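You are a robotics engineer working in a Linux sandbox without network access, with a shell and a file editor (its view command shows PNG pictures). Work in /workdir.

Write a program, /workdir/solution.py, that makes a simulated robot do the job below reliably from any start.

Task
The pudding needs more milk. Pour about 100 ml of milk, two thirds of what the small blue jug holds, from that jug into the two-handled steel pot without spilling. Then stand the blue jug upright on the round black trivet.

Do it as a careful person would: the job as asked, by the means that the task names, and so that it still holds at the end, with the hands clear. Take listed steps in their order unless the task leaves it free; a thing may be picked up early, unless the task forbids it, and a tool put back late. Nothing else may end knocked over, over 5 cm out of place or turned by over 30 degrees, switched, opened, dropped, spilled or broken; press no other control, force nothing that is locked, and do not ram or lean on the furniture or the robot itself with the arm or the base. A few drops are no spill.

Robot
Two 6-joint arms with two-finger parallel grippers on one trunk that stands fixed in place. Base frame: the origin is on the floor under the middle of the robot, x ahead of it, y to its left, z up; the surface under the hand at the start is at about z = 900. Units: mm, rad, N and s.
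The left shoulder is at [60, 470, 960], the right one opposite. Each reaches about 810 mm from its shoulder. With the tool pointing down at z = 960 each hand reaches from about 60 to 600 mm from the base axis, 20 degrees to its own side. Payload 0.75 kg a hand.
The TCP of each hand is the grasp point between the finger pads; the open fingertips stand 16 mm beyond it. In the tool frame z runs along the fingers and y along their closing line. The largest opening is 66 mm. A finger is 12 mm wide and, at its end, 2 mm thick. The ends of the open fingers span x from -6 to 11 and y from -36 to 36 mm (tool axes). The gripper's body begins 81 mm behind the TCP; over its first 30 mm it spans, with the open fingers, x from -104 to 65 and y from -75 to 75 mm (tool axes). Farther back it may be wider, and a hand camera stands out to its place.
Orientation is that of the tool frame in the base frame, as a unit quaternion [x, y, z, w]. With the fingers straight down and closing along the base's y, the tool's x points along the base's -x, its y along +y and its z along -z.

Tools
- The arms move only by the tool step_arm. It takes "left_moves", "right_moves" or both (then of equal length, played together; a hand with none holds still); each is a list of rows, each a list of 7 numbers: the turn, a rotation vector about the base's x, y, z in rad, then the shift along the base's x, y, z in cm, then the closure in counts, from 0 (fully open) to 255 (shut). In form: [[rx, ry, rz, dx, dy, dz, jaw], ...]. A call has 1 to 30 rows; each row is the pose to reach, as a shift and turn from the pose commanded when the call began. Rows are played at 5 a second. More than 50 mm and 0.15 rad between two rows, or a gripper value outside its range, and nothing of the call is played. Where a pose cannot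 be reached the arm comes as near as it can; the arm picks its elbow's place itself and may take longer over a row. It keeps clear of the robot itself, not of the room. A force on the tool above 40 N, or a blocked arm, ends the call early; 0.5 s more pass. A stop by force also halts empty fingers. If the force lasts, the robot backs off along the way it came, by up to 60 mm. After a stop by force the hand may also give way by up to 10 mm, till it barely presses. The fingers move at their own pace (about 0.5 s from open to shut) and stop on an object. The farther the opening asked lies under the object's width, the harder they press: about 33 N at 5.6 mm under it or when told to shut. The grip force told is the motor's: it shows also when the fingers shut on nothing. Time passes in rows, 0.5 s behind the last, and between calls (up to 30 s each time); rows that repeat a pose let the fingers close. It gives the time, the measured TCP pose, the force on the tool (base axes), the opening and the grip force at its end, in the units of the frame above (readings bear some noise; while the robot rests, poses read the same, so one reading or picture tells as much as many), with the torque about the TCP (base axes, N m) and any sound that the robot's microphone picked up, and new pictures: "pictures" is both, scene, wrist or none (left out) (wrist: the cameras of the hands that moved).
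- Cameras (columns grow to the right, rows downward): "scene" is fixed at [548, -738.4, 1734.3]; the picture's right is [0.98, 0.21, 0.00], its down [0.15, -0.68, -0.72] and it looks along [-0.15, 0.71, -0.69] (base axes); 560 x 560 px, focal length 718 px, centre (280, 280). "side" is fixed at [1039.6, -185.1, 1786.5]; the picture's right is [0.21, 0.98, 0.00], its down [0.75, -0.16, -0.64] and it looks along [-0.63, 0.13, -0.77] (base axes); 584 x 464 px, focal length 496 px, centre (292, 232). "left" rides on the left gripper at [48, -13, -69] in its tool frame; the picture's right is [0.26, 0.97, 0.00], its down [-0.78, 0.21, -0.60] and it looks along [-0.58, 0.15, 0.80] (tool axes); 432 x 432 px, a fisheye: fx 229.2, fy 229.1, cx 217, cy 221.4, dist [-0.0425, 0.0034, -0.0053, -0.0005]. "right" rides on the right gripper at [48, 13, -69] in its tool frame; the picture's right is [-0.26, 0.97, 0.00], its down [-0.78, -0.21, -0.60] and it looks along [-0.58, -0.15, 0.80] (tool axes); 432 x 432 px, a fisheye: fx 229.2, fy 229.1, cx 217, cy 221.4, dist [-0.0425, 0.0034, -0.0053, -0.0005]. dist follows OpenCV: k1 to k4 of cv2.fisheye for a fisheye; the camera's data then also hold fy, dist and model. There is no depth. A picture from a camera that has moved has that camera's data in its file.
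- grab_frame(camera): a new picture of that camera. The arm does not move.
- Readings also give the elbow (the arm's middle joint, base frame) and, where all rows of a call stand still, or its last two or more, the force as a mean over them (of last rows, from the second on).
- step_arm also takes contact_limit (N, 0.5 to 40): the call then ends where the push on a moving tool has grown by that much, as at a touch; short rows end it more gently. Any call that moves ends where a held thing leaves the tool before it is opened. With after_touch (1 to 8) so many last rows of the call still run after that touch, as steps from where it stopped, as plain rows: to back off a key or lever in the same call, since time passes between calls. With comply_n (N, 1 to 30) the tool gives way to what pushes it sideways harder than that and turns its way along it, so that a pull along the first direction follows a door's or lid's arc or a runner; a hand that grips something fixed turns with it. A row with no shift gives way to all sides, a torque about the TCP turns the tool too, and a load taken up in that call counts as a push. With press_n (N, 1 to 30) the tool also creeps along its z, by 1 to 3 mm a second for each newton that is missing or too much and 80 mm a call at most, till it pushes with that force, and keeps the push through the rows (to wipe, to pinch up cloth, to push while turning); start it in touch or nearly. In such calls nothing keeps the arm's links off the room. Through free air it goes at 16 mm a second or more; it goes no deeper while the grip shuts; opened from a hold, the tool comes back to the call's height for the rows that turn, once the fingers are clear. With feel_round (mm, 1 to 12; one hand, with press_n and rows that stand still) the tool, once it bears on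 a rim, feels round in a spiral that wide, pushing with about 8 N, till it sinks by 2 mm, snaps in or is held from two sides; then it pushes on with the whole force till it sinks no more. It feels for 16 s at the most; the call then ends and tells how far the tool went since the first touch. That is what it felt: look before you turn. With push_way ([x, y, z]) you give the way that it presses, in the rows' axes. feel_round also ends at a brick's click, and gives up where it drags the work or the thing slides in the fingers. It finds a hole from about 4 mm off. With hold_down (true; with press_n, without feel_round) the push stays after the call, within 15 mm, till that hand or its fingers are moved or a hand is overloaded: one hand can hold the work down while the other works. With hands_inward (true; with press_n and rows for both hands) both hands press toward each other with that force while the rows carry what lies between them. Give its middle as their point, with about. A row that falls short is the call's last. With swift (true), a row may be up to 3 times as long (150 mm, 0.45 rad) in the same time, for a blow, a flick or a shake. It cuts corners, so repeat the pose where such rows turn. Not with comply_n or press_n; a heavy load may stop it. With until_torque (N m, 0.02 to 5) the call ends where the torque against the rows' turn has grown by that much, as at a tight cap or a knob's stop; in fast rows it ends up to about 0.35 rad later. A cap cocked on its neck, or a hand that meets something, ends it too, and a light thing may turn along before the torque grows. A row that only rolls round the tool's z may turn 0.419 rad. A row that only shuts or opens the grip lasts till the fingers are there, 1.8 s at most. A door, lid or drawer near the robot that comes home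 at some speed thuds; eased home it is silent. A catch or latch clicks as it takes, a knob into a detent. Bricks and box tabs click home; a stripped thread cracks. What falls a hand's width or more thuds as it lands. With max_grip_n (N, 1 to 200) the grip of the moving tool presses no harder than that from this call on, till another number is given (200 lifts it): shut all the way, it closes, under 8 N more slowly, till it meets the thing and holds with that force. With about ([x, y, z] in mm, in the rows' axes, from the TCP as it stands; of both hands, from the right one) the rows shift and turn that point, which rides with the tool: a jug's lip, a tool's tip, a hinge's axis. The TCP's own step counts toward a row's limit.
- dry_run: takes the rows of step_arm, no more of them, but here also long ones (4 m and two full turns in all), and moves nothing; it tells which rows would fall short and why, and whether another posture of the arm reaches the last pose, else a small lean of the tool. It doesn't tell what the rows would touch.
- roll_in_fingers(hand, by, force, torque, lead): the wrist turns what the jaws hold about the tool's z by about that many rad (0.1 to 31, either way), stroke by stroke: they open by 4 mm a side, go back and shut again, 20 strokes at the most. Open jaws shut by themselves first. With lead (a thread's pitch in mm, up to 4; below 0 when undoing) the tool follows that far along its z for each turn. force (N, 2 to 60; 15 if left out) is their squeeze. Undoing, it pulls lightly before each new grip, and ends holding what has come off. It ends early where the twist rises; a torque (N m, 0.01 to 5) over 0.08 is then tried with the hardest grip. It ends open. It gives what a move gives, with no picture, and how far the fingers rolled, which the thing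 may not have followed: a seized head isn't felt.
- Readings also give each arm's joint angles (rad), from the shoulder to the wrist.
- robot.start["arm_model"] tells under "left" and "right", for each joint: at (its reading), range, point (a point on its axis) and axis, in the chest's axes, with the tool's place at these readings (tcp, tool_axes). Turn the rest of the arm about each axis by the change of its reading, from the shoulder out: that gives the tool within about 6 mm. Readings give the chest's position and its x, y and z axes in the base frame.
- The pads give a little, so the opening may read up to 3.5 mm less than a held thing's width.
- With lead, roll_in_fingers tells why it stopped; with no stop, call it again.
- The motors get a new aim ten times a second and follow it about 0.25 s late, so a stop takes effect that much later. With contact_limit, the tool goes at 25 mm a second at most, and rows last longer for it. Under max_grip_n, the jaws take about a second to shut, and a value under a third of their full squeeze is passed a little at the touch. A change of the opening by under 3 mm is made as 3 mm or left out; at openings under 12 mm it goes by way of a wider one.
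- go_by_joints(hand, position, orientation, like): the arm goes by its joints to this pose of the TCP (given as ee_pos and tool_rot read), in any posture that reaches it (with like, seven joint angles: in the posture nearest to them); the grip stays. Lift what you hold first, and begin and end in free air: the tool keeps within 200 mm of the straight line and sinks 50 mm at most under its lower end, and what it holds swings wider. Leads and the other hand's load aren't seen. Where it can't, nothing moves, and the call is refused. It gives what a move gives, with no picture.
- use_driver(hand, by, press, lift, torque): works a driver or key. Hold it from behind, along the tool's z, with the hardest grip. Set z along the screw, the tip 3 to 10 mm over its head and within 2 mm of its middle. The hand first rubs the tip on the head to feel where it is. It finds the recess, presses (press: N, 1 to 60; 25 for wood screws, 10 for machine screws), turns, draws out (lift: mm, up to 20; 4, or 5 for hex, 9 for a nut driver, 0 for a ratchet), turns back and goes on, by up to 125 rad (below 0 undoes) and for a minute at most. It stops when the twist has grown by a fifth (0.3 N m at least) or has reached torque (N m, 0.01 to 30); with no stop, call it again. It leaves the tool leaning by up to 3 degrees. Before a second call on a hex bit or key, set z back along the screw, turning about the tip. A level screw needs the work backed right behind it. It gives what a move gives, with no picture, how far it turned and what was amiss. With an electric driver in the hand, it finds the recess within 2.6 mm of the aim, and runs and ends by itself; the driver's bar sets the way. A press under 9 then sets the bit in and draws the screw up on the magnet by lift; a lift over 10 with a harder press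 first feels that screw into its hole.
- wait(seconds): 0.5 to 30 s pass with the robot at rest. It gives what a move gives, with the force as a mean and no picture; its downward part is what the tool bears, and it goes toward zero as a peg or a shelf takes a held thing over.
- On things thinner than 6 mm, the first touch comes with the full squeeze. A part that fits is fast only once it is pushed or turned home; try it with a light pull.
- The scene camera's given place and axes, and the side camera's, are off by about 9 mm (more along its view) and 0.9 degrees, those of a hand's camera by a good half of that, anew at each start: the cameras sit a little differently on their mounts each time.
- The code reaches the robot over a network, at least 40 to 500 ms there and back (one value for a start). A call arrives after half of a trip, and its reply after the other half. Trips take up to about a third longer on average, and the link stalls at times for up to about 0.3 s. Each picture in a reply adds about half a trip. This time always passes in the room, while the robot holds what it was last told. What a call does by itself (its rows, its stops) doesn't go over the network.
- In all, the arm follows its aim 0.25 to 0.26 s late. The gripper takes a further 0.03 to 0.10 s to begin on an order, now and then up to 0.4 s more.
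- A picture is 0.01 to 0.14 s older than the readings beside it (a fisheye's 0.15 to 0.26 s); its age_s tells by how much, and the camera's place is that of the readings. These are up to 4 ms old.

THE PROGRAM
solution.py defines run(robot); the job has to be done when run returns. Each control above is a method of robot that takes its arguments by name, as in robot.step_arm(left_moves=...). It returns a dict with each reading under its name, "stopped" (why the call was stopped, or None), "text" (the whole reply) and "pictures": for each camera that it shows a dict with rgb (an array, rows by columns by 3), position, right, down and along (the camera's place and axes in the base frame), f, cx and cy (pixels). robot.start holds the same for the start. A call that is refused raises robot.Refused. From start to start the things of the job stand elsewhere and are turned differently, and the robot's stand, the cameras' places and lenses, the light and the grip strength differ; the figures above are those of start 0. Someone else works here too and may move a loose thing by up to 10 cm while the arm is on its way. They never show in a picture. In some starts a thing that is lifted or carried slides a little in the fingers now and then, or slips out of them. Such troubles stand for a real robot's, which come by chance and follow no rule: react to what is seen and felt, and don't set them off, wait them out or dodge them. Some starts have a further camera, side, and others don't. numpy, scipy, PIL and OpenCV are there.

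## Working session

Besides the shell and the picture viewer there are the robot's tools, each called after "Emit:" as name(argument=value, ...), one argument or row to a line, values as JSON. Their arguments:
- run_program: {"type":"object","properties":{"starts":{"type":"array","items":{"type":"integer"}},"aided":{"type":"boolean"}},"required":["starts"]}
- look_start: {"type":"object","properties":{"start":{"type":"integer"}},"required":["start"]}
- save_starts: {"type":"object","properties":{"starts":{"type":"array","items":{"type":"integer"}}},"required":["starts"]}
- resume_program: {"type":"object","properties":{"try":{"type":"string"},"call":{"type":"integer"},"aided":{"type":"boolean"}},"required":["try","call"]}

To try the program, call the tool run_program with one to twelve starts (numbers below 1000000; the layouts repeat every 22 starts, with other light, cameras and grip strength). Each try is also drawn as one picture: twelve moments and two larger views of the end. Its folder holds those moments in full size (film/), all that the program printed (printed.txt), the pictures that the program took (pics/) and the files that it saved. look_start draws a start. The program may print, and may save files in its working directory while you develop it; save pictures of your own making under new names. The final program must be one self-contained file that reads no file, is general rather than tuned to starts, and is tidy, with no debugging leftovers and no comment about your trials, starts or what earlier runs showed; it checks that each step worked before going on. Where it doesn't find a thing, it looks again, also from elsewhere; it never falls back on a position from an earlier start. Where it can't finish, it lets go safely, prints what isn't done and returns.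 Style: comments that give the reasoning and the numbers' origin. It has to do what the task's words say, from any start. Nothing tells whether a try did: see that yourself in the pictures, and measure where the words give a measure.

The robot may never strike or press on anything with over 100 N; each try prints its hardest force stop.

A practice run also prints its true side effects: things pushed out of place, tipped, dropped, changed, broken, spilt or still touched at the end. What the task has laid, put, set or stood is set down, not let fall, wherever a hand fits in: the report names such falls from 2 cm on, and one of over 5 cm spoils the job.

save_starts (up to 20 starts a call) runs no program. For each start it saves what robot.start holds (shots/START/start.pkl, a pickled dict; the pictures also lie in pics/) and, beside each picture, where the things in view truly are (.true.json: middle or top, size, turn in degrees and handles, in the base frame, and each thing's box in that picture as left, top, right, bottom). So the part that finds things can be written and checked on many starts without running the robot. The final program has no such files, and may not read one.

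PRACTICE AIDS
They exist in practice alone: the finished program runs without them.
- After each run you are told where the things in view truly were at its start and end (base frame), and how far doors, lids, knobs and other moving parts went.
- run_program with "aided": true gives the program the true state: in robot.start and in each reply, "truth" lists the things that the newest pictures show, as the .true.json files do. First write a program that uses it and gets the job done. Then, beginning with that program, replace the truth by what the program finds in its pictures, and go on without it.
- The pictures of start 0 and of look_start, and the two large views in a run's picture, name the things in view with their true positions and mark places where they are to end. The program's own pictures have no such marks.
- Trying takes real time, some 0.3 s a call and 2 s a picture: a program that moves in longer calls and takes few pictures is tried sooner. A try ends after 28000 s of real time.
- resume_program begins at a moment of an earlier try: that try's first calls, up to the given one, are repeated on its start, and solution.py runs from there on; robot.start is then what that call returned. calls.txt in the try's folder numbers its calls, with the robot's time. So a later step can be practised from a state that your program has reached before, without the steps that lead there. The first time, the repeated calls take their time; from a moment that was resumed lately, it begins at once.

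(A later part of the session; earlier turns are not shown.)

```bash
cd /workdir/dev && cat p4_job.py | head -420
```

```text
# ---------------------------------------------------------------------------------------------- the job
WANTED, STATED, SLACK = 100., 150., 15.  # ml: to be poured, in the jug as the task says, and "about"
# From the jug's shape: the ml under each level, and the tilt at which it runs over with so many ml in it.
LEVELS = [10, 20, 30, 40, 50, 60, 70], [2, 28, 60, 96, 130, 160, 185]
BRIM = [20, 50, 100, 150, 190], rad([79.7, 72.7, 63.5, 54, 44])
PARK = {side: frame(np.diag([-1., 1, -1]), [300, S[1], 1160]) for side, S in SHOULDER.items()}  # beside the work
TRUSTY = 0.7  # the right mount finds over 0.8 of the fingers' outline, a wrong one about half
SHALLOW = 91.  # pads higher than this on the wall sit on the flared rim, where the jug creeps
ON_TRIVET = 52.  # this far off the trivet's middle, the jug's foot is still 1 cm inside its edge
LEANING = rad(4)  # twice the error of a lean that a fixed camera sees, and half the slope of a tipped trivet


class Hand(Arm):
    """An arm with its camera, and with what it has learnt about its own errors."""

    def __init__(self, robot, side):
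        super().__init__(robot, side)
        # The camera's place on the hand, the pictures that it was found from, and how well it fits them.
        self.mount, self.open_pictures, self.trust = nominal_mount(side), [robot.start['pictures'][side]], 0.
        self.askew, self.offset = np.eye(3), np.zeros(3)
        self.unlucky = []  # where it was when something went wrong; the next look is taken from elsewhere
        # While it rests to watch: the straight edges of all its pictures, and how far off it saw the jug last.
        self.lines, self.drift = [], np.eye(4)

    def look(self):
        picture = self.robot.grab_frame(camera=self.side)['pictures'][self.side]
        if self.opening > 64 and self.trust < 0.9:
            mount, share = find_mount([*self.open_pictures, picture], self.side)
            if share >= self.trust:  # a picture in which the fingers glare only makes it worse
                self.mount, self.open_pictures, self.trust = mount, [*self.open_pictures, picture], share
        view = View(picture, self.mount)
        # The lens is dark from 60 degrees off its axis, and the finger rail fills the picture's foot.
        y, x = (np.indices(view.free.shape) - view.c[::-1, None, None]) / view.f[0]
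        view = view.without(finger_mask(view, self.opening) | (np.hypot(x, y) > 1) | (y > 0.63))
        return view.at(self.pose @ self.mount)

    def righted(self, M, R):
        """A pose that this hand's camera gives, turned about the TCP: its place is read well, its bearing is not."""
        return pivoted(M, R, self.pose[:3, 3])

    def look_level(self):
        view = self.look()
        return view.at(self.righted(view.pose, plumb(straight_edges(view))))

    def face(self, target, distance, elevation, high):
        """Brings the camera to where it shows target high rad above the picture's middle, clear of the fingers."""
        poses, merits = [], []
        for aside, up in itertools.product(rad([0, 15, -15, 30, -30, 50, -50]), (UP, -UP)):
            along = -np.cos(elevation) * level(self.toward(target) + aside) - np.sin(elevation) * UP
            right = unit(np.cross(along, up))
            camera = frame(np.array([right, np.cross(along, right), along]).T @ rx(-high), target - distance * along)
            poses.append(camera @ inv(self.mount))
            headroom = apply(poses[-1], OPEN_HULL)[:, 2].min() - ALOFT
            failures = sum(gap(poses[-1], M) < 50 for M in self.unlucky)
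            merits.append(min(ease(poses[-1], self.side), PLENTY + headroom, PLENTY) - 15 * abs(aside) - 20 * failures)
        self.jaw, self.lines, self.drift = OPEN, [], np.eye(4)
        self.swing(poses[np.argmax(merits)])

    def park(self):
        if gap(self.pose, PARK[self.side]) > 40:
            self.swing(PARK[self.side])

    def learn(self, read, R):
        """Notes that a jug which is read so is truly turned as R. Play and sag turn with the arm's plane."""
        Z = rz(self.toward(read[:3, 3]))
        self.askew = Z.T @ read[:3, :3] @ R.T @ Z

    def as_read(self, J):
        Z = rz(self.toward(J[:3, 3]))
        return shifted(pivoted(J, Z @ self.askew @ Z.T, apply(J, MOUTH)), self.offset)

    def as_true(self, J):
        Z = rz(self.toward(J[:3, 3]))
        return shifted(pivoted(J, Z @ self.askew.T @ Z.T, apply(J, MOUTH)), -self.offset)


class Job:
    def __init__(self, robot):
        self.robot, self.hands = robot, {side: Hand(robot, side) for side in SHOULDER}
        self.aims = {camera: None for camera in ('scene', 'side') if camera in robot.start['pictures']}
        self.jug = self.pot = self.ears = self.trivet = None
        self.bare, self.scouted = np.zeros((0, 3)), False  # free places on the counter; whether a hand has looked
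        self.counter_ends = []  # the y of the counter's left end, as often as a fixed camera has shown it
        self.hand = self.hold = None  # the hand that is at the jug, and its hold once it has shut
        self.way_back = None  # while the jug is over the pot: how it leaves
        self.full, self.left = None, STATED  # ml in the jug at first, and now
        self.gauged = False  # whether a hand has looked into the jug since it was found or last poured from
        self.misread = 0.  # by how much the tilt was overrated in an earlier pour
        self.axis, self.tips = UP, []  # the standing jug's axis, and the headings toward which the trivet has tipped
        self.troubled = False  # whether a hitch has yet to be recovered from

    # ---- seeing

    def fixed_view(self, camera):
        return View(self.robot.grab_frame(camera=camera)['pictures'][camera], self.aims[camera])

    def views(self):
        """The fixed cameras; these again with the free hands out of their way; then those hands' own cameras."""
        yield from map(self.fixed_view, self.aims)
        free = [hand for hand in self.hands.values() if hand is not self.hand]
        for hand in free:
            hand.park()
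        yield from map(self.fixed_view, self.aims)
        for hand in free:
            for x, y in (450, 250), (500, 100), (400, 0):
                hand.face(np.array([x, -SENSE[hand.side] * y, COUNTER]), 400, rad(55), rad(22))
                yield hand.look_level()
            hand.park()

    def search(self, find, name):
        for view in self.views():
            found = find(view)
            if found is not None:
                return found
        raise Stuck(f'no camera shows {name}')

    def off_trivet(self, J):
        return np.inf if self.trivet is None else norm((J[:3, 3] - self.trivet) * FLAT)

    def upright(self, hand, J):
        """The true pose of a standing jug that a hand reads as J."""
        J = hand.righted(J, turn(np.cross(J[:3, 2], self.axis)))
        return shifted(J, ((TRIVET_Z if self.off_trivet(J) < TRIVET_R else COUNTER) - J[2, 3]) * UP)

    @staticmethod
    def standing_jug(view):
        J, share = find_jug(view, COUNTER)
        return J if share > 0.6 and tilt(J) < 0.25 else None

    def sight(self, hand, view, guess=None):
        """Finds the standing jug in a hand's view, first near the guess. Notes its true pose, gives the one read."""
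        J, share = (None, 0) if guess is None else refind_jug(view, [guess], 30)
        if share < 0.7:
            J = self.standing_jug(view)
            J, share = (J, 0) if J is None else fit_jug(view, J)
        if share < 0.6 or tilt(J) > 0.25:
            self.jug = None
            raise Hitch('the jug is not standing where it was')
        self.jug = self.upright(hand, J)
        return J

    def gauge(self, expected):
        """A look into the standing jug, just steep enough to see its far wall down to the milk: the ml, or None."""
        hand = self.hands[nearest(self.jug[:3, 3])]
        self.make_way(hand)
        depth = MOUTH[2] - np.interp(expected, *LEVELS[::-1])
        hand.face(apply(self.jug, MOUTH), 190, np.arctan((depth + 18) / 58), rad(18))
        view = hand.look()
        height = milk_level(view, self.sight(hand, view))
        return None if height is None else np.interp(height, *LEVELS)

    def check_milk(self):
        """Sees how much is in the jug. A glint may pass for the milk's edge, so a surprise has to show twice."""
        seen = self.gauge(self.left)
        if seen is None or abs(seen - self.left) > 12:
            first, seen = seen, self.gauge(self.left - 25)
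            if seen is None or first is not None and abs(seen - first) > 10:
                seen = self.left
        if self.full is None:  # a level that belies the task's "two thirds" by over a sixth is the likelier error
            self.full = self.left = seen if abs(seen - STATED) < 25 else STATED
        elif self.left < self.full:
            self.misread += (np.interp(self.left, *BRIM) - np.interp(seen, *BRIM)) / 2  # half: it may not recur
            self.left = seen
        self.gauged = True

    def survey(self):
        """Brings the places of pot and trivet up to date. Tells whether the trivet was seen.

        A fixed camera is aimed a degree or two wrong, some cm at its distance. The hands know better where
        the jug is, so the camera's aim is first set right by the jug.
        """
        pot = trivet = None
        for camera in self.aims:
            view = self.fixed_view(camera)
            J, share = refind_jug(view, [self.jug], 70)
            if share > 0.6:
                seen, known = (unit(apply(M, MIDDLE) - view.eye) for M in (J, self.jug))
                self.aims[camera] = pivoted(view.pose, turn(np.cross(seen, known)), view.eye)
            if self.aims[camera] is not None:
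                view = view.at(self.aims[camera])
                bare = find_bare(view, self.jug) if self.hold is None else ()
                if len(bare):
                    self.counter_ends.append(bare[:, 1].max() + MARGIN)
                    if view.eye[0] > self.jug[0, 3]:  # else it sees the counter's front, and may take that for its top
                        self.bare = np.r_[self.bare, bare]
                view = view.without(JUG.mask(view.within(self.jug), inside=True))
                pot = find_pot(view, self.pot) if pot is None else pot
                trivet = find_trivet(view, self.trivet) if trivet is None else trivet
            if self.hold is not None and pot is not None and trivet is not None:
                break
        self.pot, self.trivet = self.pot if pot is None else pot, self.trivet if trivet is None else trivet
        return trivet is not None

    def scout(self):
        """A hand looks at the pot's handles and at the counter before it, which the fixed cameras may not see."""
        hand = self.hands[nearest(self.pot)]
        self.make_way(hand)
        hand.face(self.pot * FLAT + [-150, 30 * SENSE[hand.side], COUNTER], 390, rad(52), rad(24))
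        view = hand.look_level()
        self.pot = find_pot(view, self.pot, least=0.4)
        if self.pot is None:
            raise Hitch('the pot is not where it was')
        self.ears, self.bare = find_ears(view, self.pot), np.r_[self.bare, find_bare(view, self.jug)]
        self.scouted = True

    def look_round(self):
        """Finds whatever is not known, at first or after a surprise."""
        if self.jug is None:
            self.jug, self.gauged = self.search(self.standing_jug, 'the jug standing'), False
        if self.hold is None and not self.gauged:
            self.check_milk()
        self.survey()
        if self.pot is None:
            self.pot = self.search(find_pot, 'the pot')
        if self.trivet is None:
            self.trivet = self.search(find_trivet, 'the trivet')
        if self.hold is None and not self.scouted:
            self.scout()

    # ---- handling

    def other(self, hand):
        return next(other for other in self.hands.values() if other is not hand)

    def make_way(self, hand):
        self.other(hand).park()

    def held(self):
        """The pose of the held jug as its arm reads it."""
        return self.hand.pose @ inv(self.hold.grasp)

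    def pick(self, hold):
        """Comes down over the jug's wall in steps, each aimed by a new picture, then shuts and lifts."""
        hand, planned = self.hands[hold.side], self.jug
        self.make_way(hand)
        hand.jaw = OPEN
        hand.swing(backed(planned @ hold.grasp, BACK))
        J = self.sight(hand, hand.look(), planned)
        if hand.trust < TRUSTY:
            self.search(lambda view: hand.trust >= TRUSTY or None, f'the {hand.side} fingers plainly')
            return
        if gap(self.jug, planned) > 30 or norm(rotvec(self.jug, planned)) > 0.3:
            return  # it has been moved, so another hold may be better
        self.hand, hand.jaw = hand, AJAR
        for back in (45, 20, 0):  # the tips are 12 mm over the rim, 12 mm under it, and home
            true = self.upright(hand, J)  # noted before the last step, in which a finger might nudge it
            hand.learn(J, true[:3, :3])
            hand.offset = apply(J, MOUTH) - apply(true, MOUTH)
            hand.trace([backed(J @ hold.grasp, back)], step=6)
            hand.settle(1.5)
            aimed, (J, share) = J, fit_jug(hand.look(), J, twist=KNOWN)
            if share < 0.45 or gap(J @ hold.grasp, aimed @ hold.grasp) > 12:
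                raise Hitch('the jug shifted under the fingers')
        hand.grip(SHUT)
        if not 2 < hand.opening < 12:
            raise Hitch('the fingers did not shut on the wall')
        self.hold, self.axis = hold._replace(grasp=inv(J) @ hand.pose, cost=0), UP
        self.check_hold()
        self.carry([raised(state_of(true), LIFT)], step=5)
        hand.settle(3.)
        self.check_hold()

    def check_hold(self):
        """Sees how the jug lies in the fingers by now."""
        hand, J = self.hand, self.held()
        view = hand.look()
        fit, share = fit_jug(view, J, twist=KNOWN)
        if share < 0.7:  # it may have swung between the pads, or sunk
            swung = [J @ pivoted(np.eye(4), ry(angle), MOUTH) for angle in (0, -0.25, 0.25)]
            guesses = [shifted(M, -depth * UP) for M in swung for depth in (0, 15)]
            fit, share = max((fit, share), refind_jug(view, guesses, 20, KNOWN), key=lambda f: f[1])
        grasp = inv(fit) @ hand.pose
        if share > 0.45 and abs(norm(grasp[:2, 3]) - 28) < 8 and grasp[2, 3] < 114:  # the wall is between the tips
            if grasp[2, 3] > SHALLOW and not self.slid:
                print('The jug has slid in the fingers and needs a new grip.')
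            self.hold = self.hold._replace(grasp=grasp)
        elif hand.opening < 2:
            self.hold = None
            raise Hitch('the jug has slipped out of the fingers')
        self.jug = hand.as_true(self.held())

    @property
    def slid(self):
        return self.hold is not None and self.hold.grasp[2, 3] > SHALLOW

    def carry(self, states, **pace):
        self.hand.trace([self.hand.as_read(J) @ self.hold.grasp for J in posed(np.array(states))], **pace)
        self.jug = self.hand.as_true(self.held())

    def set_down(self, state):
        self.carry([raised(state, 14)], step=6)
        self.hand.settle(2.)
        self.hand.touch_down(50)
        self.let_go()

    def let_go(self):
        """Opens, draws the fingers off the wall without brushing it, and sees that the jug stands."""
        hand, grasp, J = self.hand, self.hold.grasp, self.held()
        self.hold = None
        hand.grip(AJAR)
        J, share = fit_jug(hand.look(), J, twist=KNOWN)
        if share > 0.5:
            hand.trace([backed(frame(hand.pose[:3, :3], (J @ grasp)[:3, 3]), 12)], step=5)
        self.withdraw()
        self.sight(hand, hand.look(), J)

    def withdraw(self):
        """Draws the empty hand back along its fingers, which sweeps nothing, till the tips are 3 cm over a jug."""
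        hand = self.hand
        base = TRIVET_Z if self.off_trivet(hand.pose) < TRIVET_R else COUNTER
        hand.trace([backed(hand.pose, max(base + MOUTH[2] + 50 - hand.pose[2, 3], 1))], step=8)
        self.hand = None

    def planner(self):
        return Planner(self.pot, self.ears, self.trivet, self.bare)

    def bring(self, goal):
        """Takes one step toward the goal: picks the jug up, or carries it. Gives the leg once it is at the goal."""
        held = self.hold is not None
        if self.slid and self.put_down_here():
            return None
        leg, final = self.planner().plan([self.hold] if held else HOLDS, state_of(self.jug), goal, held)
        if leg.merit < 2 * HOPELESS:
            if held:
                self.put_down_here()
            self.scouted = False
            raise Hitch('the arms cannot reach far enough')
        if not held:
            self.pick(leg.hold)
            return None
        way = np.cumsum(norm(np.diff(leg.path[:, :3], axis=0), axis=1))
        looks = np.linspace(0, way[-1], int(way[-1] / 90) + 2)[1:-1]  # at least every 9 cm
        planned = np.array([self.pot, self.trivet])
        for part in np.split(leg.path, np.unique(np.searchsorted(way, looks)) + 1):
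            self.carry(part, step=7, twist=0.05)
            self.check_hold()
            if self.slid and self.put_down_here():
                return None
            self.survey()
            if norm([self.pot, self.trivet] - planned, axis=1).max() > 30:
                return None  # one of them has been moved
        if not final:
            self.set_down(leg.keys[-1])
        return leg if final else None

    def put_down_here(self):
        """Stands the jug on what is under it, just inside or outside the trivet's edge. Not if the pot is too near."""
        off, state = self.off_trivet(self.jug), state_of(self.jug)
        base, safe = (TRIVET_Z, min(off, TRIVET_R - 25)) if off < TRIVET_R else (COUNTER, max(off, TRIVET_R + 42))
        place = self.jug[:3, 3] + (safe - off) * level(heading(self.jug[:3, 3] - self.trivet))
        state = np.r_[place[:2], base + MOUTH[2], state[3], 0]
        if self.planner().distance(self.hold, posed(state)) < CLEAR / 2:
            return False
        self.set_down(state)
        return True

    # ---- pouring

    def watch(self, watcher):
        """The jug's true tilt, as the idle hand sees it from the side. The holding arm learns from it."""
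        hand, view = self.hand, watcher.look()
        J = refind_jug(view, [self.jug, watcher.drift @ self.jug], 45)[0]
        hidden = finger_mask(view.within(J @ self.hold.grasp), hand.opening)
        J, share = fit_jug(view.without(hidden), J)
        if share < 0.55:
            raise Hitch('the idle hand cannot make out the jug')
        pot = self.pot + apply(J, LIP) - apply(self.jug, LIP) + rings([RIM_OUT + 10] * 2, [5, COUNTER - RIM_Z])
        for X in apply(J @ self.hold.grasp, OPEN_HULL), apply(J, JUG.hull), pot:  # their edges are not square
            cv2.fillConvexPoly(hidden, cv2.convexHull(view.project(X.reshape(-1, 3)).astype(np.int32)), 1)
        watcher.lines.append(straight_edges(view.without(hidden)))
        R = plumb(np.concatenate(watcher.lines))
        hand.learn(self.held(), R @ J[:3, :3])
        self.jug = hand.as_true(self.held())
        watcher.drift = J @ inv(self.jug)
        view = view.without(JUG.mask(view.within(J), inside=True))
        pot = find_pot(view.at(watcher.righted(view.pose, R)), self.pot, least=0.4)
        if pot is not None and norm(pot - self.pot) > 50:  # from so low, its distance is judged only to 3 cm
            self.pot = pot
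            raise Hitch('the pot is not where it was')
        return state_of(self.jug)[4]

    def pour(self):
        """Tilts the jug, 4 degrees a second, to where only the rest stays in it. Repeating this does no harm."""
        if self.slid:
            self.hold = self.hold._replace(pours=False)  # so the plan will have it stood down and gripped anew
        goal = Pouring(self.pot, np.interp(self.left, *BRIM), np.interp(self.full - WANTED, *BRIM) + self.misread)
        leg = self.bring(goal)
        if leg is None or self.slid:
            return
        hand, watcher, keys = self.hand, self.other(self.hand), leg.keys
        self.way_back = keys[:3], hand.askew
        self.carry(between(keys[:2], 4), step=9, twist=0.04)
        self.survey()
        if norm(self.pot - goal.pot) > 30:
            raise Hitch('the pot is not where it was')
        watcher.face(self.pot + 70 * UP + 15 * level(hand.toward(self.pot)), 290, rad(30), rad(22))
        angle, self.gauged = self.watch(watcher), False
        for state in [*keys[2:-1], *(keys[-1] - rad(short) * np.eye(5)[4] for short in (2.5, 0, 0, 0))]:
            if angle < state[4] - rad(0.5):
                self.carry([state], step=6, twist=0.015)
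                angle = self.watch(watcher)
        self.robot.wait(seconds=5)
        self.left = np.interp(self.misread - max(angle, self.watch(watcher)), -BRIM[1], BRIM[0])
        self.leave_pot()

    def leave_pot(self):
        """Tips the jug back over the pot, lets the last drop fall there, and takes it out from over the rim."""
        (entry, ready, brim), askew = self.way_back
        angle = state_of(self.hand.as_true(self.held()))[4]
        if angle > brim[4]:
            self.carry([brim], step=6, twist=0.04)
            self.robot.wait(seconds=1.5)
        self.make_way(self.hand)
        self.hand.askew = askew
        self.carry([ready, entry] if angle > ready[4] else [entry], step=9, twist=0.05)
        self.way_back = None
        self.check_hold()

    def on_trivet(self):
        """The goal of standing the jug on the trivet: upright and in its middle, as far as reach and balance allow.
```

```bash
cd /workdir/dev && sed -n 420,540p p4_job.py; cat p2_things.py | sed -n 1,271p
```

```text
        """The goal of standing the jug on the trivet: upright and in its middle, as far as reach and balance allow.

        For reach the jug may go 3 cm toward the shoulder, and lean that way: each degree brings the wrist 4.5 mm
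        nearer. It would topple from 30 degrees; from 12 it sinks upright against the opened fingers.
        Where the trivet overhangs the counter's end, one of its four feet, up to 35 degrees from straight left, may
        be in the air, and a load on that half tips it. 16 mm to the right, the jug is 13 mm off that half, more than
        the error in placing. That is worth a change of grip, and nearly any effort once the trivet has tipped.
        """
        overhangs = self.trivet[1] + TRIVET_FEET > np.median(self.counter_ends or [-np.inf])
        weak, weight = (self.tips[-1], 100) if self.tips else (np.pi / 2, 35 * overhangs)
        home = unit((SHOULDER[nearest(self.trivet)] - self.trivet) * FLAT)
        places = [a * home - b * level(weak) for a in (0, 10, 20, 30) for b in ((0, 16) if weight else (0,))]
        states = standing(self.trivet + places, rad([0, 3, 6, 9, 12]))
        # The foot's middle, and that of jug and handle, from the trivet's.
        ends = (apply(posed(states), [[0, 0, 0], [-18, 0, 0]]) - self.trivet) * FLAT
        off, outward = norm(ends, axis=-1).max(1), (ends[:, 0] @ level(weak + rad([-35, 35])).T).max(1)
        costs = 0.5 * off + 3 * np.degrees(states[:, 4]) + weight * np.clip(1 + outward / 13, 0, 1)
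        return Standing(states[off < 40], (costs - costs.min())[off < 40])

    def stand(self):
        trivet, leg = self.trivet, self.bring(self.on_trivet())
        if leg is None:
            return
        if not self.survey():
            view = self.hand.look_level()
            self.trivet = find_trivet(view.without(JUG.mask(view.within(self.jug), inside=True)), trivet)
        if self.trivet is not None and norm(self.trivet - trivet) < 20:
            self.set_down(leg.keys[-1] + np.r_[self.trivet - trivet, 0, 0])

    def check_upright(self):
        """With the hands out of the way, sees whether the trivet has tipped. The least lean that is seen counts."""
        for hand in self.hands.values():
            hand.park()
        fits = [refind_jug(self.fixed_view(camera), [self.jug], 40) for camera in self.aims]
        J = min((J for J, share in fits if share > 0.6), key=tilt, default=self.jug)
        if tilt(J) > LEANING:
            self.axis = J[:3, 2]
            self.tips.append(heading(self.axis))
            raise (Hitch if len(self.tips) < 3 else Stuck)('the jug leans on the trivet')

    # ---- the whole

    @property
    def poured(self):
        return 0. if self.full is None else self.full - self.left

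    @property
    def placed(self):
        stands = self.hold is None and self.jug is not None and self.axis[2] > np.cos(LEANING)
        return stands and self.off_trivet(self.jug) < ON_TRIVET

    def work(self):
        """Looks, and does the next thing that is due. Tells whether all is done."""
        self.look_round()
        if self.poured < WANTED - SLACK:
            self.pour()
        elif not self.placed:
            self.stand()
        else:
            self.check_upright()
            return True
        return False

    def leave_off(self):
        """Stands the jug down if it is still held, else parks the hands. Tells whether they are parked."""
        if self.hold is None:
            for hand in self.hands.values():
                hand.park()
            return True
        if not self.put_down_here():
            stops = self.planner().stops
            if not len(stops):
                raise Stuck('there is no place to stand the jug')
            leg = self.bring(Standing(stops))
            if leg is not None:
                self.set_down(leg.keys[-1])
        return False

    def recover(self):
        """Gets back to a state that can be planned from."""
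        for hand in self.hands.values():
            hand.unlucky.append(hand.pose)
        if self.hold is not None and self.way_back is not None:
            self.leave_pot()
        elif self.hold is not None:
            self.check_hold()
        elif self.hand is not None:
            self.way_back = self.jug = None
            if 1 < self.hand.opening < 20:
                self.hand.grip(AJAR)
            self.withdraw()
        self.troubled = False

    def persist(self, step, hitches):
        """Repeats a step till it is done, through so many hitches at the most."""
        for _ in range(50):
            try:
                if self.troubled:
                    self.recover()
                if step():
                    return
            except Hitch as hitch:
                print(f'Hitch: {hitch}.')
                self.troubled, hitches = True, hitches - 1
                if hitches < 0:
                    break
        raise Stuck('trying again does not help')


def run(robot):
    job = Job(robot)
    for step, hitches in (job.work, 10), (job.leave_off, 5):
        try:
            job.persist(step, hitches)
        except Stuck as reason:
            print(f'Giving up: {reason}.')
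    amount_right = abs(job.poured - WANTED) <= SLACK
    print(f"{'Done' if amount_right else 'Not done'}: about {job.poured:.0f} of {WANTED:.0f} ml are poured.")
    print('Done: the jug stands' if job.placed else 'Not done: the jug does not stand', 'upright on the trivet.')
# ---------------------------------------------------------------------------------------------- the jug
# Its shape, fitted to pictures from all sides: the body's radius over the height, and the handle's middle line.
PROFILE = CubicSpline([1, 6, 14, 22, 30, 38, 48, 58, 68, 78, 86, 93, 98.5],
                      [27.62, 29.31, 31.96, 34.44, 36.56, 37.12, 35.67, 33.46, 31.19, 29.39, 29.42, 30.39, 31.07],
                      bc_type='natural')
HANDLE = np.array([[-28.04, 77.85], [-38.62, 85.73], [-51.77, 86.69], [-65.12, 79.78], [-71.79, 65.57],
                   [-66.65, 49.17], [-50.89, 32.11], [-35.48, 29.3]])
WALL, GLAZE = 3., 78.  # the wall's thickness; inside, the blue glaze reaches down to this height
LIP, MOUTH, MIDDLE = np.array([37., 0., 100.]), 100 * UP, 60 * UP


def rings(r, z, phi=np.linspace(-np.pi, np.pi, 73)):
    """Level rings round the jug's axis, drawn out toward the spout in the top 25 mm."""
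    r, z = np.asarray(r, float)[:, None], np.asarray(z, float)[:, None]
    r = r + 8.51 * np.clip((z - 75) / 25, 0, 1) ** 0.81 * np.exp(-(wrap(phi) / 0.34) ** 2)
    return np.stack([r * np.cos(phi), r * np.sin(phi), z + 0 * phi], -1)


class JugShape:
    """The jug's blue surface. Views are given in the jug's frame."""

    def __init__(self):
        z, a, inner = np.linspace(1, 98.5, 27), np.linspace(0, np.pi, 5)[1:], np.linspace(95, GLAZE, 5)
        r = PROFILE(z)
        self.body = rings(np.r_[r[0] - 4, r[0] - 1, r, r[-1] + WALL / 2 * (np.cos(a) - 1), PROFILE(inner) - WALL],
                          np.r_[0, 0.1, z, 98.5 + WALL / 2 * np.sin(a), inner])
        line, t = CubicSpline(np.arange(8), HANDLE, bc_type='natural'), np.linspace(0, 7, 24)
        n, a = unit(line(t, 1))[:, ::-1] * [1, -1], np.linspace(0, 2 * np.pi, 13)
        xz = line(t)[:, None] + 4.11 * np.cos(a)[None, :, None] * n[:, None]  # the handle is 8 by 12 mm thick
        self.handle = np.stack([xz[..., 0], 6.22 * np.sin(a) + 0 * xz[..., 0], xz[..., 1]], -1)
        self.normals = [unit(np.cross(np.gradient(G, axis=1), np.gradient(G, axis=0)))
                        for G in (self.body, self.handle)]
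        self.normals[1] *= -np.sign(self.normals[1][13, 0, 0])
        self.hull = np.r_[self.body[[1, 12, 29], :72:6].reshape(-1, 3), self.handle[6:20:3, :12:3].reshape(-1, 3)]

    def mask(self, view, zoom=1, inside=False):
        """The pixels that are blue; with inside, also those of the white inside."""
        mask = np.zeros(np.array(view.blue.shape) * zoom, np.uint8)
        body, handle = (np.round(((view.project(G) + 0.5) * zoom - 0.5).clip(-3000, 3000) * 16).astype(np.int32)
                        for G in (self.body, self.handle))
        for uv in (body[:-7], handle):
            for k in range(len(uv) - 1):
                cv2.fillConvexPoly(mask, cv2.convexHull(uv[k:k + 2].reshape(-1, 2)), 1, 8, 4)
        if view.eye[2] > MOUTH[2] and not inside:
            white = np.ones_like(mask)
            for uv in body[-8:]:
                white &= cv2.fillPoly(np.zeros_like(mask), [uv], 1, 8, 4)
            mask &= 1 - white
        return mask

    def outline(self, view):
        """Points where the blue ends in the picture, and their outward normals there."""
        X, N = [], []
        for G, n in zip((self.body, self.handle), self.normals):
            facing = ((G - view.eye) * n).sum(-1)
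            for a, b in ((np.s_[:-1], np.s_[1:]), (np.s_[:, :-1], np.s_[:, 1:])):
                cut = facing[a] * facing[b] < 0
                t = (facing[a][cut] / (facing[a][cut] - facing[b][cut]))[:, None]
                X.append(G[a][cut] * (1 - t) + G[b][cut] * t)
                N.append(n[a][cut] * (1 - t) + n[b][cut] * t)
        X, N = np.concatenate(X), np.concatenate(N)
        uv = view.project(X)
        N = unit(view.project(X + 0.05 * N) - uv + 1e-12)
        mask, seen = self.mask(view, 2), view.shows(uv)
        for d, blue in ((-1.5, 1), (1.5, 0), (3, 0)):
            seen &= map_coordinates(mask, ((uv + d * N) * 2 + 0.5).T[::-1], order=0, cval=2) == blue
        return X[seen], N[seen]


JUG = JugShape()
KNOWN = 0.04  # twist for fits from close by, where neither spout nor handle may show in the outline


def fit_jug(view, J, lean=0.1, twist=0.5):
    """Lays the jug's outline on the blue edges, from a pose that is off by up to 8 mm, lean and twist.

    Gives the pose and the share of the outline that lies on an edge: over 0.8 for a good fit in plain
    view, under 0.4 for a wrong one.
    """
    def moved(x):
        R = turn(x[:3])
        return J @ frame(R, MIDDLE - R @ MIDDLE + x[3:])

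    x = np.zeros(6)
    for reach in np.round(np.geomspace(max(8 * view.scale(apply(J, MIDDLE)), 2), 1.6, 8).clip(2)):
        X, N = JUG.outline(view.within(moved(x)))
        if len(X) < 30:
            return J, 0.
        miss, fall = steepest(view.blue, view.within(moved(x)).project(X), N, reach)
        sharp = fall > max(4., 0.25 * np.percentile(fall, 70))
        x = improve(x, lambda x: (view.within(moved(x)).project(X) * N).sum(1), miss,
                    sharp / (1 + (3 * miss / reach) ** 2) ** 2 / (reach / 2) ** 2, [lean, lean, twist, 25, 25, 25])
    return moved(x), np.mean(sharp & (abs(miss) < 1))


def blueness(view):
    """About 0.4 on the jug and 0 on white or grey things, whatever the light's colour."""
    white = view.soft[view.grey >= np.percentile(view.grey, 70)].mean(0)
    r, g, b = np.moveaxis(view.soft * white.mean() / white, -1, 0)
    return ((b - np.maximum(r, g)) / (b + 15)).astype(np.float32) * view.free


def match(view, blue, J, span):
    """Slides the jug's silhouette by up to span mm to where it covers the blue best: the overlap and that pose."""
    mask = JUG.mask(view.within(J))
    x, y, w, h = cv2.boundingRect(mask)
    if min(w, h) < 8:
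        return 0., J
    n = int(span * view.scale(apply(J, MIDDLE))) + 1
    shape = np.pad(mask[y:y + h, x:x + w], 5).astype(np.float32)

    def total(image, weight):
        window = np.pad(image.astype(np.float32), n + 5)[y:y + h + 2 * n + 10, x:x + w + 2 * n + 10]
        return cv2.matchTemplate(window, weight, cv2.TM_CCORR)

    either = np.maximum(total(view.free, shape) + total(blue, 1 - shape), 0.35 * shape.sum())
    _, overlap, _, (dx, dy) = cv2.minMaxLoc(total(blue, shape) / either)
    R = turn(np.cross(*view.ray(np.array([[0, 0], [dx - n, dy - n]]) + [x + w / 2, y + h / 2])))
    return overlap, pivoted(J, R, view.eye)


def refind_jug(view, guesses, span, twist=0.5):
    """The best fit from among rough guesses, which may be off by span across the view."""
    blue = np.clip(6 * blueness(view) - 0.5, 0, 1)
    matches = sorted((match(view, blue, J, span) for J in guesses), key=lambda m: -m[0])
    return max((fit_jug(view, J, twist=twist) for _, J in matches[:3]), key=lambda fit: fit[1])


def find_jug(view, base):
    """The jug standing at the height base anywhere in the picture: its pose (or None) and the fit's share."""
    blue = blueness(view)
    core = cv2.morphologyEx((blue > 0.22).astype(np.uint8), cv2.MORPH_OPEN, np.ones((3, 3)))
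    count, labels, stats, middles = cv2.connectedComponentsWithStats(
        cv2.morphologyEx(core, cv2.MORPH_CLOSE, np.ones((9, 9))))
    found = [(0., None, 0.)]
    for k in range(1, count):
        spot = view.on_plane(middles[k], base + MIDDLE[2])
        size = stats[k, cv2.CC_STAT_AREA] / view.scale(spot) ** 2  # the whole jug shows about 6000 square mm
        if not 500 < size < 20000 or not all(a < c < b for c, (a, b) in zip(spot, AREA)):
            continue
        share, tries = np.clip(2.5 * blue / np.percentile(blue[labels == k], 70) - 0.6, 0, 1), []
        for yaw in rad(np.arange(0, 360, 15)):
            middle = spot
            for span in (45, 12):
                overlap, J = match(view, share, frame(rz(yaw), middle - MIDDLE), span)
                middle = view.on_plane(view.project(apply(J, MIDDLE)), spot[2])
            tries.append((overlap, frame(rz(yaw), middle - MIDDLE)))
        for overlap, J in sorted(tries, key=lambda t: -t[0])[:4]:
            if overlap > 0.4:
                J, quality = fit_jug(view, J, lean=0.05)
                found.append((quality * match(view, share, J, 0)[0], J, quality))
    return max(found, key=lambda f: f[0])[1:]


def milk_level(view, J):
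    """The height at which the jug's shaded far wall meets the milk, or None if no such edge shows.

    The wall is darkest just over the milk. Farther down, the edge of a shadow on the milk may be stronger.
    """
    local, z = view.within(J), np.arange(8, GLAZE - 4, 0.5)
    X = rings(PROFILE(z) - WALL, z, heading(-local.eye) + np.linspace(-0.7, 0.7, 29))
    uv = local.project(X)
    seen = local.shows(uv) & (norm(local.on_plane(uv, MOUTH[2])[..., :2], axis=-1) < 26.5)  # through the mouth
    grey, both = sample(view.grey, uv), seen[:-6] & seen[6:]
    darkest = z[np.argmin([np.median(row[some]) if some.sum() > 8 else np.inf for row, some in zip(grey, seen)])]
    rise = ((grey[:-6] - grey[6:]) * both).sum(1) / np.maximum(both.sum(1), 12)
    k, step = summit(rise[None] * (z[3:-3] > darkest - 9))
    return z[3] + 0.5 * k[0] if step[0] > 0.1 else None


# --------------------------------------------------------------------------------------- pot and trivet
RIM_Z, RIM_IN, RIM_OUT, PUDDING_Z = 1001., 105., 115.5, 938.  # the pot's flanged rim, and what is in it
EAR_Z, EAR_R, EAR_AT = 985., 46., 111.  # its handles are loops of this radius, this far from its middle
TRIVET_Z, TRIVET_R, TRIVET_FEET = 918., 90., 80.  # the trivet's top, its radius, and that of its feet's circle
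MARGIN = 50.  # what a place to stand the jug on keeps from the counter's edge and from other things
GRID, BORDER = 2., 60  # views from above: mm a pixel, and the pixels by which they exceed AREA


def from_above(view, z):
    """The level plane at the height z as the view shows it: its points, their grey, and which are seen."""
    x, y = (np.arange(a - GRID * BORDER, b + GRID * BORDER, GRID) for a, b in AREA)
    X = np.stack(np.broadcast_arrays(x[:, None], y[None], z), -1)
    uv = view.project(X)
    seen = view.shows(uv) & (unit(X - view.eye) @ view.pose[:3, 2] > 0.45)
    return X, sample(view.grey, uv), cv2.erode(seen.astype(np.uint8), np.ones((3, 3)))


def edges(grey, seen, strong):
    """The gradient as a complex number, of a size that levels off at 1 for strong edges."""
    g = (cv2.Sobel(grey, cv2.CV_32F, 0, 1) + 1j * cv2.Sobel(grey, cv2.CV_32F, 1, 0)) / 8 * seen
    return g / np.sqrt(abs(g) ** 2 + strong ** 2)


def ring_mean(image, r0, r1, order=0):
    """The mean over a ring round each pixel. Of edges, order 1 takes the outward part; of their squares,
    order 2 takes how much more they run along the ring than across it."""
    n = int(r1 / GRID) + 1
    d = GRID * (np.arange(-n, n + 1)[:, None] + 1j * np.arange(-n, n + 1)[None])
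    ring = (abs(d) >= r0) & (abs(d) <= r1)
    kernel = ring * np.exp(1j * order * np.angle(d)) / ring.sum()
    return sum(cv2.filter2D(part(image).astype(np.float32), -1, part(kernel), borderType=cv2.BORDER_CONSTANT)
               for part in (np.real, np.imag))


def peak(X, score, least, near):
    """The best place in AREA, or within 13 cm of near: as far as a thing may be moved and misjudged."""
    X, score = X[BORDER:-BORDER, BORDER:-BORDER], score[BORDER:-BORDER, BORDER:-BORDER]
    score = score if near is None else score * (norm((X - near) * FLAT, axis=-1) < 130)
    return X[np.unravel_index(score.argmax(), score.shape)] if score.max() > least else None


SIZES = (0.91, 0.955, 1., 1.045, 1.09)  # a camera that is a few degrees off shows things that much off in size


def find_pot(view, near=None, least=0.6):
    """The middle of the pot's rim, or None.

    What the steel mirrors varies, but three circles over one another stay: the flange's band of fine lines,
    the light pudding's edge against the wall, and the shadow round the foot. The pot scores about 1 from
    above, other things under 0.6. From a hand's low view it scores less, so there it has to be expected.
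    """
    X, grey, seen = from_above(view, RIM_Z)
    fine = edges(grey - cv2.GaussianBlur(grey, (0, 0), 3), seen, 0.03) ** 2
    rim = np.max([ring_mean(fine, s * RIM_IN - 1, s * RIM_OUT + 2, 2) for s in SIZES], 0)
    pudding = -ring_mean(edges(*from_above(view, PUDDING_Z)[1:], 0.015), 88, 102, 1)
    foot = ring_mean(edges(*from_above(view, COUNTER + 3)[1:], 0.015), 104, 122, 1)
    score = rim / np.maximum(ring_mean(seen, RIM_IN, RIM_OUT), 0.6) + (pudding + foot) / 2
    return peak(X, score, least, near)


def find_trivet(view, near=None):
    """The middle of the trivet's top: a dark ring on the light counter, filled with parallel bars. Or None.

    The dark corners of hob and tray pass for part of such a ring, but lack the bars: they stay under 0.8,
    while the trivet scores over 0.9 unless much of it is hidden.
    """
    X, grey, seen = from_above(view, TRIVET_Z - 3)
    g = edges(grey, seen, 0.06)
    ring = np.max([ring_mean(g, s * TRIVET_R - 3, s * TRIVET_R + 4, 1) /
                   np.maximum(ring_mean(seen, s * TRIVET_R - 3, s * TRIVET_R + 4), 0.7) for s in SIZES], 0)
    bars = np.hypot(ring_mean(g ** 2, 0, 70), ring_mean(1j * g ** 2, 0, 70)) / np.maximum(ring_mean(seen, 0, 70), 0.45)
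    middle = peak(X, ring + np.minimum(bars, 0.3), 0.85 if near is None else 0.75, near)
    return None if middle is None else middle + 3 * UP


def find_ears(view, pot):
    """The heading of the line through the pot's handles: where two loops of glints stand out from its wall."""
    headings = rad(np.arange(0, 180, 3))
    arc = level(np.linspace(-1.2, 1.2, 15))[:, None] * np.arange(EAR_R - 14, EAR_R + 4, 1.5)[:, None] + [EAR_AT, 0, 0]
    uv = view.project(np.einsum('hij,arj->hari', rz(np.r_[headings, headings + np.pi]), arc) + pot * FLAT + EAR_Z * UP)
    slope = abs(np.diff(sample(view.grey, uv), axis=2)).mean(2) * view.shows(uv).all(2)
    return headings[(slope / (slope + 0.03)).mean(1).reshape(2, -1).sum(0).argmax()]


def find_bare(view, J):
    """Places on the counter that keep MARGIN from its edge and from all things but the jug."""
    X, grey, seen = from_above(view, COUNTER)
    plain = (seen > 0) & (abs(edges(cv2.GaussianBlur(grey, (0, 0), 1), seen, 0.03)) < 0.75)
    plain &= grey > np.percentile(grey[plain], 75) - 0.7
    jug = cv2.dilate(JUG.mask(view.within(J), inside=True), np.ones((3, 3)), iterations=int(12 * view.scale(J[:3, 3])))
    hidden = sample(jug, view.project(X)) > 0
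    _, labels = cv2.connectedComponents(cv2.erode(plain.astype(np.uint8), np.ones((5, 5))))
    beside = labels[(norm((X - J[:3, 3]) * FLAT, axis=-1) < 120) & (labels > 0)]
    if not len(beside):
        return np.zeros((0, 3))
    top = cv2.dilate((labels == np.bincount(beside).argmax()).astype(np.uint8), np.ones((5, 5)))
    outline = cv2.fillConvexPoly(np.zeros_like(top), cv2.convexHull(cv2.findNonZero(top)), 1)
    room = GRID * cv2.distanceTransform(top | (outline & hidden), cv2.DIST_L2, 5)
    return X[::3, ::3][room[::3, ::3] > MARGIN]
```

```bash
cd /workdir/dev && cat t48.py; cat t8.py; cat mk.sh; ls /workdir/runs | tail -30; cat /workdir/runs/038*/log.txt | head -80
```

```text
# replays a logged run through the code that made it and keeps the planner's inputs
from dbg2 import *
import final_v3 as S, time
class Replay:
    class Refused(Exception): pass
    def __init__(s,L): s.L=L; s.i=0; s.start=L[0][2]
    def __getattr__(s,n):
        def call(**k):
            s.i+=1; assert s.L[s.i][0]==n,(s.i,n); return s.L[s.i][2]
        return call
cases=[]
for run in sys.argv[1:]:
    R=Replay(pickle.load(open(f'/workdir/runs/{run}/log.pkl','rb'))); job=S.Job(R); plan=S.Planner.plan
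    def spy(p,holds,start,goal,held):
        t=time.process_time(); r=plan(p,holds,start,goal,held)
        g=('pour',goal.pot,goal.first,goal.tilts[-1]) if isinstance(goal,S.Pouring) else ('stand',goal.states,goal.costs)
        cases.append(dict(run=run,i=R.i,pot=job.pot,ears=job.ears,trivet=job.trivet,bare=job.bare,hold=tuple(holds[0]) if held else None,start=start,goal=g,old=(r[0].merit,r[1],r[0].keys[-1]),t=time.process_time()-t)); return r
    S.Planner.plan=spy
    try: job.persist(job.work,10)
    except AssertionError as e: print('diverged',e)
    S.Planner.plan=plan
pickle.dump(cases,open('cases.pkl','wb'))
for c in cases: print(c['run'],c['i'],c['goal'][0],c['hold'] is not None,c['start'].round(1),c['pot'],c['old'],round(c['t'],1))
c=cases[3]; im=np.full((700,900,3),255,'uint8'); P=lambda X:(int(450-X[1]),int(800-X[0]))
for b in c['bare']: cv2.circle(im,P(b),1,(0,150,0),-1)
cv2.circle(im,P(c['pot']),115,(0,0,0)); cv2.circle(im,P(c['trivet']),90,(0,0,0)); cv2.circle(im,P(cases[0]['start']),37,(255,0,0))
cv2.imwrite('out.png',im)
from dbg2 import *
import time
def onto(trivet):
    j=Job.__new__(Job); j.trivet=trivet; j.tips=[]; j.counter_ends=[EDGE-8]; return j.on_trivet()
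for i in map(int,sys.argv[1:]):
    s,th=shot(i); Jt=true_jug(th['milk jug'])
    EDGE=745+max(t['centre'][1] for f in glob.glob(f'/workdir/shots/{i%22}/pics/*.true.json')+glob.glob(f'/workdir/shots/{i%22+22}/pics/*.true.json') for t in json.load(open(f))['things'] if t['name']=='ramekin')
    pot=np.r_[th['steel pot']['centre'][:2],RIM_Z]; tr=np.r_[th['trivet']['centre'][:2],TRIVET_Z]; ears=rad(th['steel pot']['yaw'])
    bare=box(np.arange(pot[0]-290+56,500,6),np.arange(-150,250,6),[COUNTER])
    t0=time.time(); P=Planner(pot,ears,tr,bare)
    msg=f"{i} d{norm((tr-SHOULDER['left'])[:2]):.0f}"
    st=state_of(Jt); holds=HOLDS; held=False
    for goal in (Pouring(pot,rad(54),rad(73)),onto(tr)):
        for n in range(5):
            leg,final=P.plan(holds,st,goal,held)
            if leg.hold is None: msg+=' NONE'; break
            g=leg.hold.grasp
            J=posed(np.r_[leg.path,between(leg.keys,4)]); M=J@g; e=ease(M,leg.hold.side); c=P.clearance(np.concatenate([apply(J, JUG.hull), apply(M, HAND_HULL)], 1)).min()
            msg+=f" [{leg.hold.side[0]} {leg.merit:.0f} e{e.min():.0f} w{deg(heading(g[:3,3])):.0f} l{deg(np.arccos(-g[2,2])):.0f} h{(norm(np.diff(leg.path[:,:3],axis=0),axis=1)*(leg.path[1:,2]>1045)).sum():.0f} {leg.keys[-1,:2].round() if not(final and isinstance(goal,Pouring)) else 'POUR'}]"
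            if final: st=leg.keys[0]; holds=[leg.hold._replace(cost=0)]; held=True; break
            st=leg.keys[-1]; holds=HOLDS; held=False
    print(msg,round(time.time()-t0,1),leg.hold and (posed(leg.keys[-1])[:2,3]-tr[:2]).round(),deg(leg.keys[-1,4]).round(),flush=True)
#!/bin/bash
# mk.sh dev|final
cd /workdir/dev; cat p1_base.py p2_things.py p3_plan.py p4_job.py > sol.py
if [ "$1" = final ]; then cp sol.py ../solution.py; else cat wrap.py $2 > ../solution.py; fi
python -c "import sol" 
029_start153
029_start155
029_start156
029_start157
029_start158
029_start160
029_start161
029_start162
030_start149
030_start153
030_start155
031_start124
031_start125
031_start149
031_start155
031_start21
031_start36
037_start164
037_start165
037_start166
037_start167
037_start168
037_start169
037_start170
037_start171
037_start172
037_start173
037_start174
037_start175
038_start165
1 0s find_jug ([294.3  43.9 893.6] [ 0.3  0.1 96.3], 0.946) 
2 6s face None left [ 264.8   91.9 1082.4] [ 97.  124.  -13.6] ease 102
3 6s find_mount ([ 44.9 -13.2 -70.9] [-30.7 -23.9  72.3], 0.902) 
3 6s find_jug ([290.5  37.3 903.3] [  0.3   4.4 102.6], 0.943) 
3 6s fit_jug ([290.5  37.2 903.3] [  0.3   4.5 102.6], 0.938) 
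3 6s sight [290.5  37.2 903.3] [  0.3   4.5 102.6] mid [303.  28. 950.] yaw -77 tilt 0.0  F7
3 6s milk_level 57.405 
3 6s gauge 152.215 
3 6s check_milk None full 152 left 152 misread 0.0
4 6s refind_jug ([297.8  41.9 888.1] [-0.1 -2.6 92.3], 0.517) 
5 6s refind_jug ([290.9  73.8 899.6] [-1.1  0.8 98. ], 0.934) 
5 6s find_bare array(1084, 3) 
5 6s find_pot [ 528. -118. 1001.] 
5 6s find_trivet [546. 200. 918.] 
5 6s survey True pot [ 528. -118. 1001.] trivet [546. 200. 918.] | [None, None]
7 17s face None right [ 271.3 -213.7 1163.1] [-84.  131.3  11.2] ease 99
8 17s find_mount ([ 41.2  14.7 -73.2] [-25.3 -32.9 100.9], 0.951) 
8 17s plumb [ 0.8  -4.97 -3.06] 
8 17s find_pot [ 556. -102. 1001.] 
8 17s find_ears 1.780 
8 17s find_bare array(1675, 3) 
8 17s plan (Leg(10 right [13.7 23.6 84.5] [ 42.4 153.7  -0.6] to [ 336.   -80.  1000.    -3.4    0. ]), False) 
10 22s refind_jug ([298.4  57.8 904.2] [ -0.8  -2.4 101. ], 0.859) 
10 22s sight [298.4  57.8 904.2] [ -0.8  -2.4 101. ] mid [297.  36. 950.] yaw -79 tilt 0.0  F19
12 24s fit_jug ([298.7  57.  903.4] [ -0.8  -2.1 101.2], 0.855) 
14 26s fit_jug ([298.6  56.4 903.3] [ -0.8  -2.2 101.2], 0.848) 
16 28s fit_jug ([298.   56.1 903.9] [ -0.9  -2.3 101.3], 0.794) 
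18 30s fit_jug ([300.1  55.4 905.8] [ -3.   -3.7 100.4], 0.783) 
18 30s check_hold None True grasp [13.8 22.  83. ] [ 42.3 153.9   2.8] open 4.8 askew [1.21 1.65 0.  ] [0.07 0.04 3.22] mid [298.  36. 953.] yaw -80 tilt 2.3  F17
21 34s fit_jug ([300.4  56.3 920.3] [ -1.   -2.  100.8], 0.806) 
21 34s check_hold None True grasp [13.8 22.2 83. ] [ 42.2 154.    2.6] open 4.8 askew [1.21 1.65 0.  ] [0.07 0.04 3.22] mid [301.  37. 967.] yaw -79 tilt 0.2  F26
22 34s refind_jug ([297.2  43.6 909.2] [ 1.2  1.1 93.8], 0.624) 
22 34s find_pot [ 526.  -98. 1001.] 
22 34s find_trivet [546. 206. 918.] 
22 34s survey True pot [ 526.  -98. 1001.] trivet [546. 206. 918.] | [None, None]
22 34s plan (Leg(20 right [13.8 22.2 83. ] [ 42.2 154.    2.6] to [ 336.    -80.   1000.     -3.93    0.  ]), False) 
24 39s fit_jug ([318.3 -11.  916.6] [ -0.8  -1.2 118.1], 0.895) 
24 39s check_hold None True grasp [13.8 22.5 83. ] [ 42.2 154.1   2.3] open 4.8 askew [1.21 1.65 0.  ] [0.07 0.04 3.22] mid [324. -28. 963.] yaw -62 tilt 0.9  F22
25 39s refind_jug ([316.7 -16.8 906.3] [  2.    1.5 118.1], 0.654) 
25 39s find_pot None 
25 39s find_trivet [546. 206. 918.] 
26 39s refind_jug ([320.6 -16.6 907.4] [ -0.1   3.  113.4], 0.515) 
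26 39s find_pot [ 528. -120. 1001.] 
26 39s survey True pot [ 528. -120. 1001.] trivet [546. 206. 918.] | [None, None]
28 44s fit_jug ([341.1 -78.7 922.8] [ -1.9  -1.7 135.1], 0.842) 
28 44s check_hold None True grasp [13.9 22.7 83.2] [ 42.5 154.    2. ] open 4.8 askew [1.21 1.65 0.  ] [0.07 0.04 3.22] mid [351. -93. 969.] yaw -45 tilt 0.1  F19
29 44s refind_jug ([340.4 -85.6 912.8] [  0.7   1.  132.4], 0.641) 
29 44s find_pot [ 518. -108. 1001.] 
29 44s find_trivet [548. 206. 918.] 
29 44s survey True pot [ 518. -108. 1001.] trivet [548. 206. 918.] | [None, None]
38 56s touch_down None [309.08 -84.76 984.47] [4.7, 5.9, -3.5]
40 58s fit_jug ([338.4 -76.2 901.9] [ -1.5  -2.5 134.8], 0.859) 
43 61s refind_jug ([340.5 -75.9 902.9] [ -2.   -2.6 134.5], 0.882) 
43 61s sight [340.5 -75.9 902.9] [ -2.   -2.6 134.5] mid [348. -92. 950.] yaw -46 tilt 0.0  F20
44 61s refind_jug ([341.2 -83.5 890.6] [  0.6  -1.  131.3], 0.985) 
44 61s find_bare array(1903, 3) 
44 61s find_pot [ 520. -104. 1001.] 
44 61s find_trivet [548. 204. 918.] 
45 61s refind_jug ([343.5 -76.8 886.3] [  1.2   3.  131.1], 0.338) 
45 61s find_bare array(790, 3) 
45 61s survey True pot [ 520. -104. 1001.] trivet [548. 204. 918.] | [None, None]
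45 61s plan (Leg(-7 right [ -7.1 -26.4  84.5] [ 19.7 159.3 -10.6] to [ 336.    -50.   1000.     -6.54    0.  ]), False) 
47 70s refind_jug ([340.8 -79.3 900.3] [ -1.9  -2.3 134.5], 0.877) 
47 70s sight [340.8 -79.3 900.3] [ -1.9  -2.3 134.5] mid [348. -96. 950.] yaw -45 tilt 0.0  F20
52 76s fit_jug ([340.5 -80.3 900.6] [ -2.2  -2.4 134.9], 0.863) 
57 81s fit_jug ([339.7 -80.5 900.9] [ -2.1  -2.3 134.7], 0.811) 
60 84s fit_jug ([340.3 -80.6 901.3] [ -2.2  -2.4 134.8], 0.830) 
62 86s fit_jug ([338.8 -80.4 901.6] [ -0.7  -1.9 133.5], 0.813) 
62 86s check_hold None True grasp [ -5.3 -25.9  83.9] [ 18.3 159.9 -11.2] open 4.8 askew [ 1.17  2.14 -0.  ] [0.17 0.08 0.82] mid [348. -96. 950.] yaw -46 tilt 1.1  F21
66 91s fit_jug ([339.1 -82.6 917.3] [ -2.3  -1.4 135. ], 0.960) 
66 91s check_hold None True grasp [ -5.8 -26.1  84.3] [ 18.6 159.9 -11.4] open 4.8 askew [ 1.17  2.14 -0.  ] [0.17 0.08 0.82] mid [348. -97. 967.] yaw -45 tilt 0.7  F14
67 91s refind_jug ([339.4 -86.4 907.1] [ -0.3  -0.3 131.1], 0.771) 
67 91s find_pot None 
67 91s find_trivet [550. 202. 918.] 
68 91s refind_jug ([342.2 -83.4 910.4] [ -2.4   0.7 132.1], 0.338) 
68 91s find_pot [ 534. -120. 1001.] 
68 91s survey True pot [ 534. -120. 1001.] trivet [550. 202. 918.] | [None, None]
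68 91s plan (Leg(20 right [ -5.8 -26.1  84.3] [ 18.6 159.9 -11.4] to [ 336.    -80.   1000.     -3.93    0.  ]), False) 
70 97s fit_jug ([339.  -75.9 921.7] [ -2.3  -3.1 135.1], 0.934) 
70 97s check_hold None True grasp [ -5.7 -26.1  84.2] [ 18.7 159.9 -11.3] open 4.8 askew [ 1.17  2.14 -0.  ] [0.17 0.08 0.82] mid [348. -91. 971.] yaw -45 tilt 0.6  F16
```

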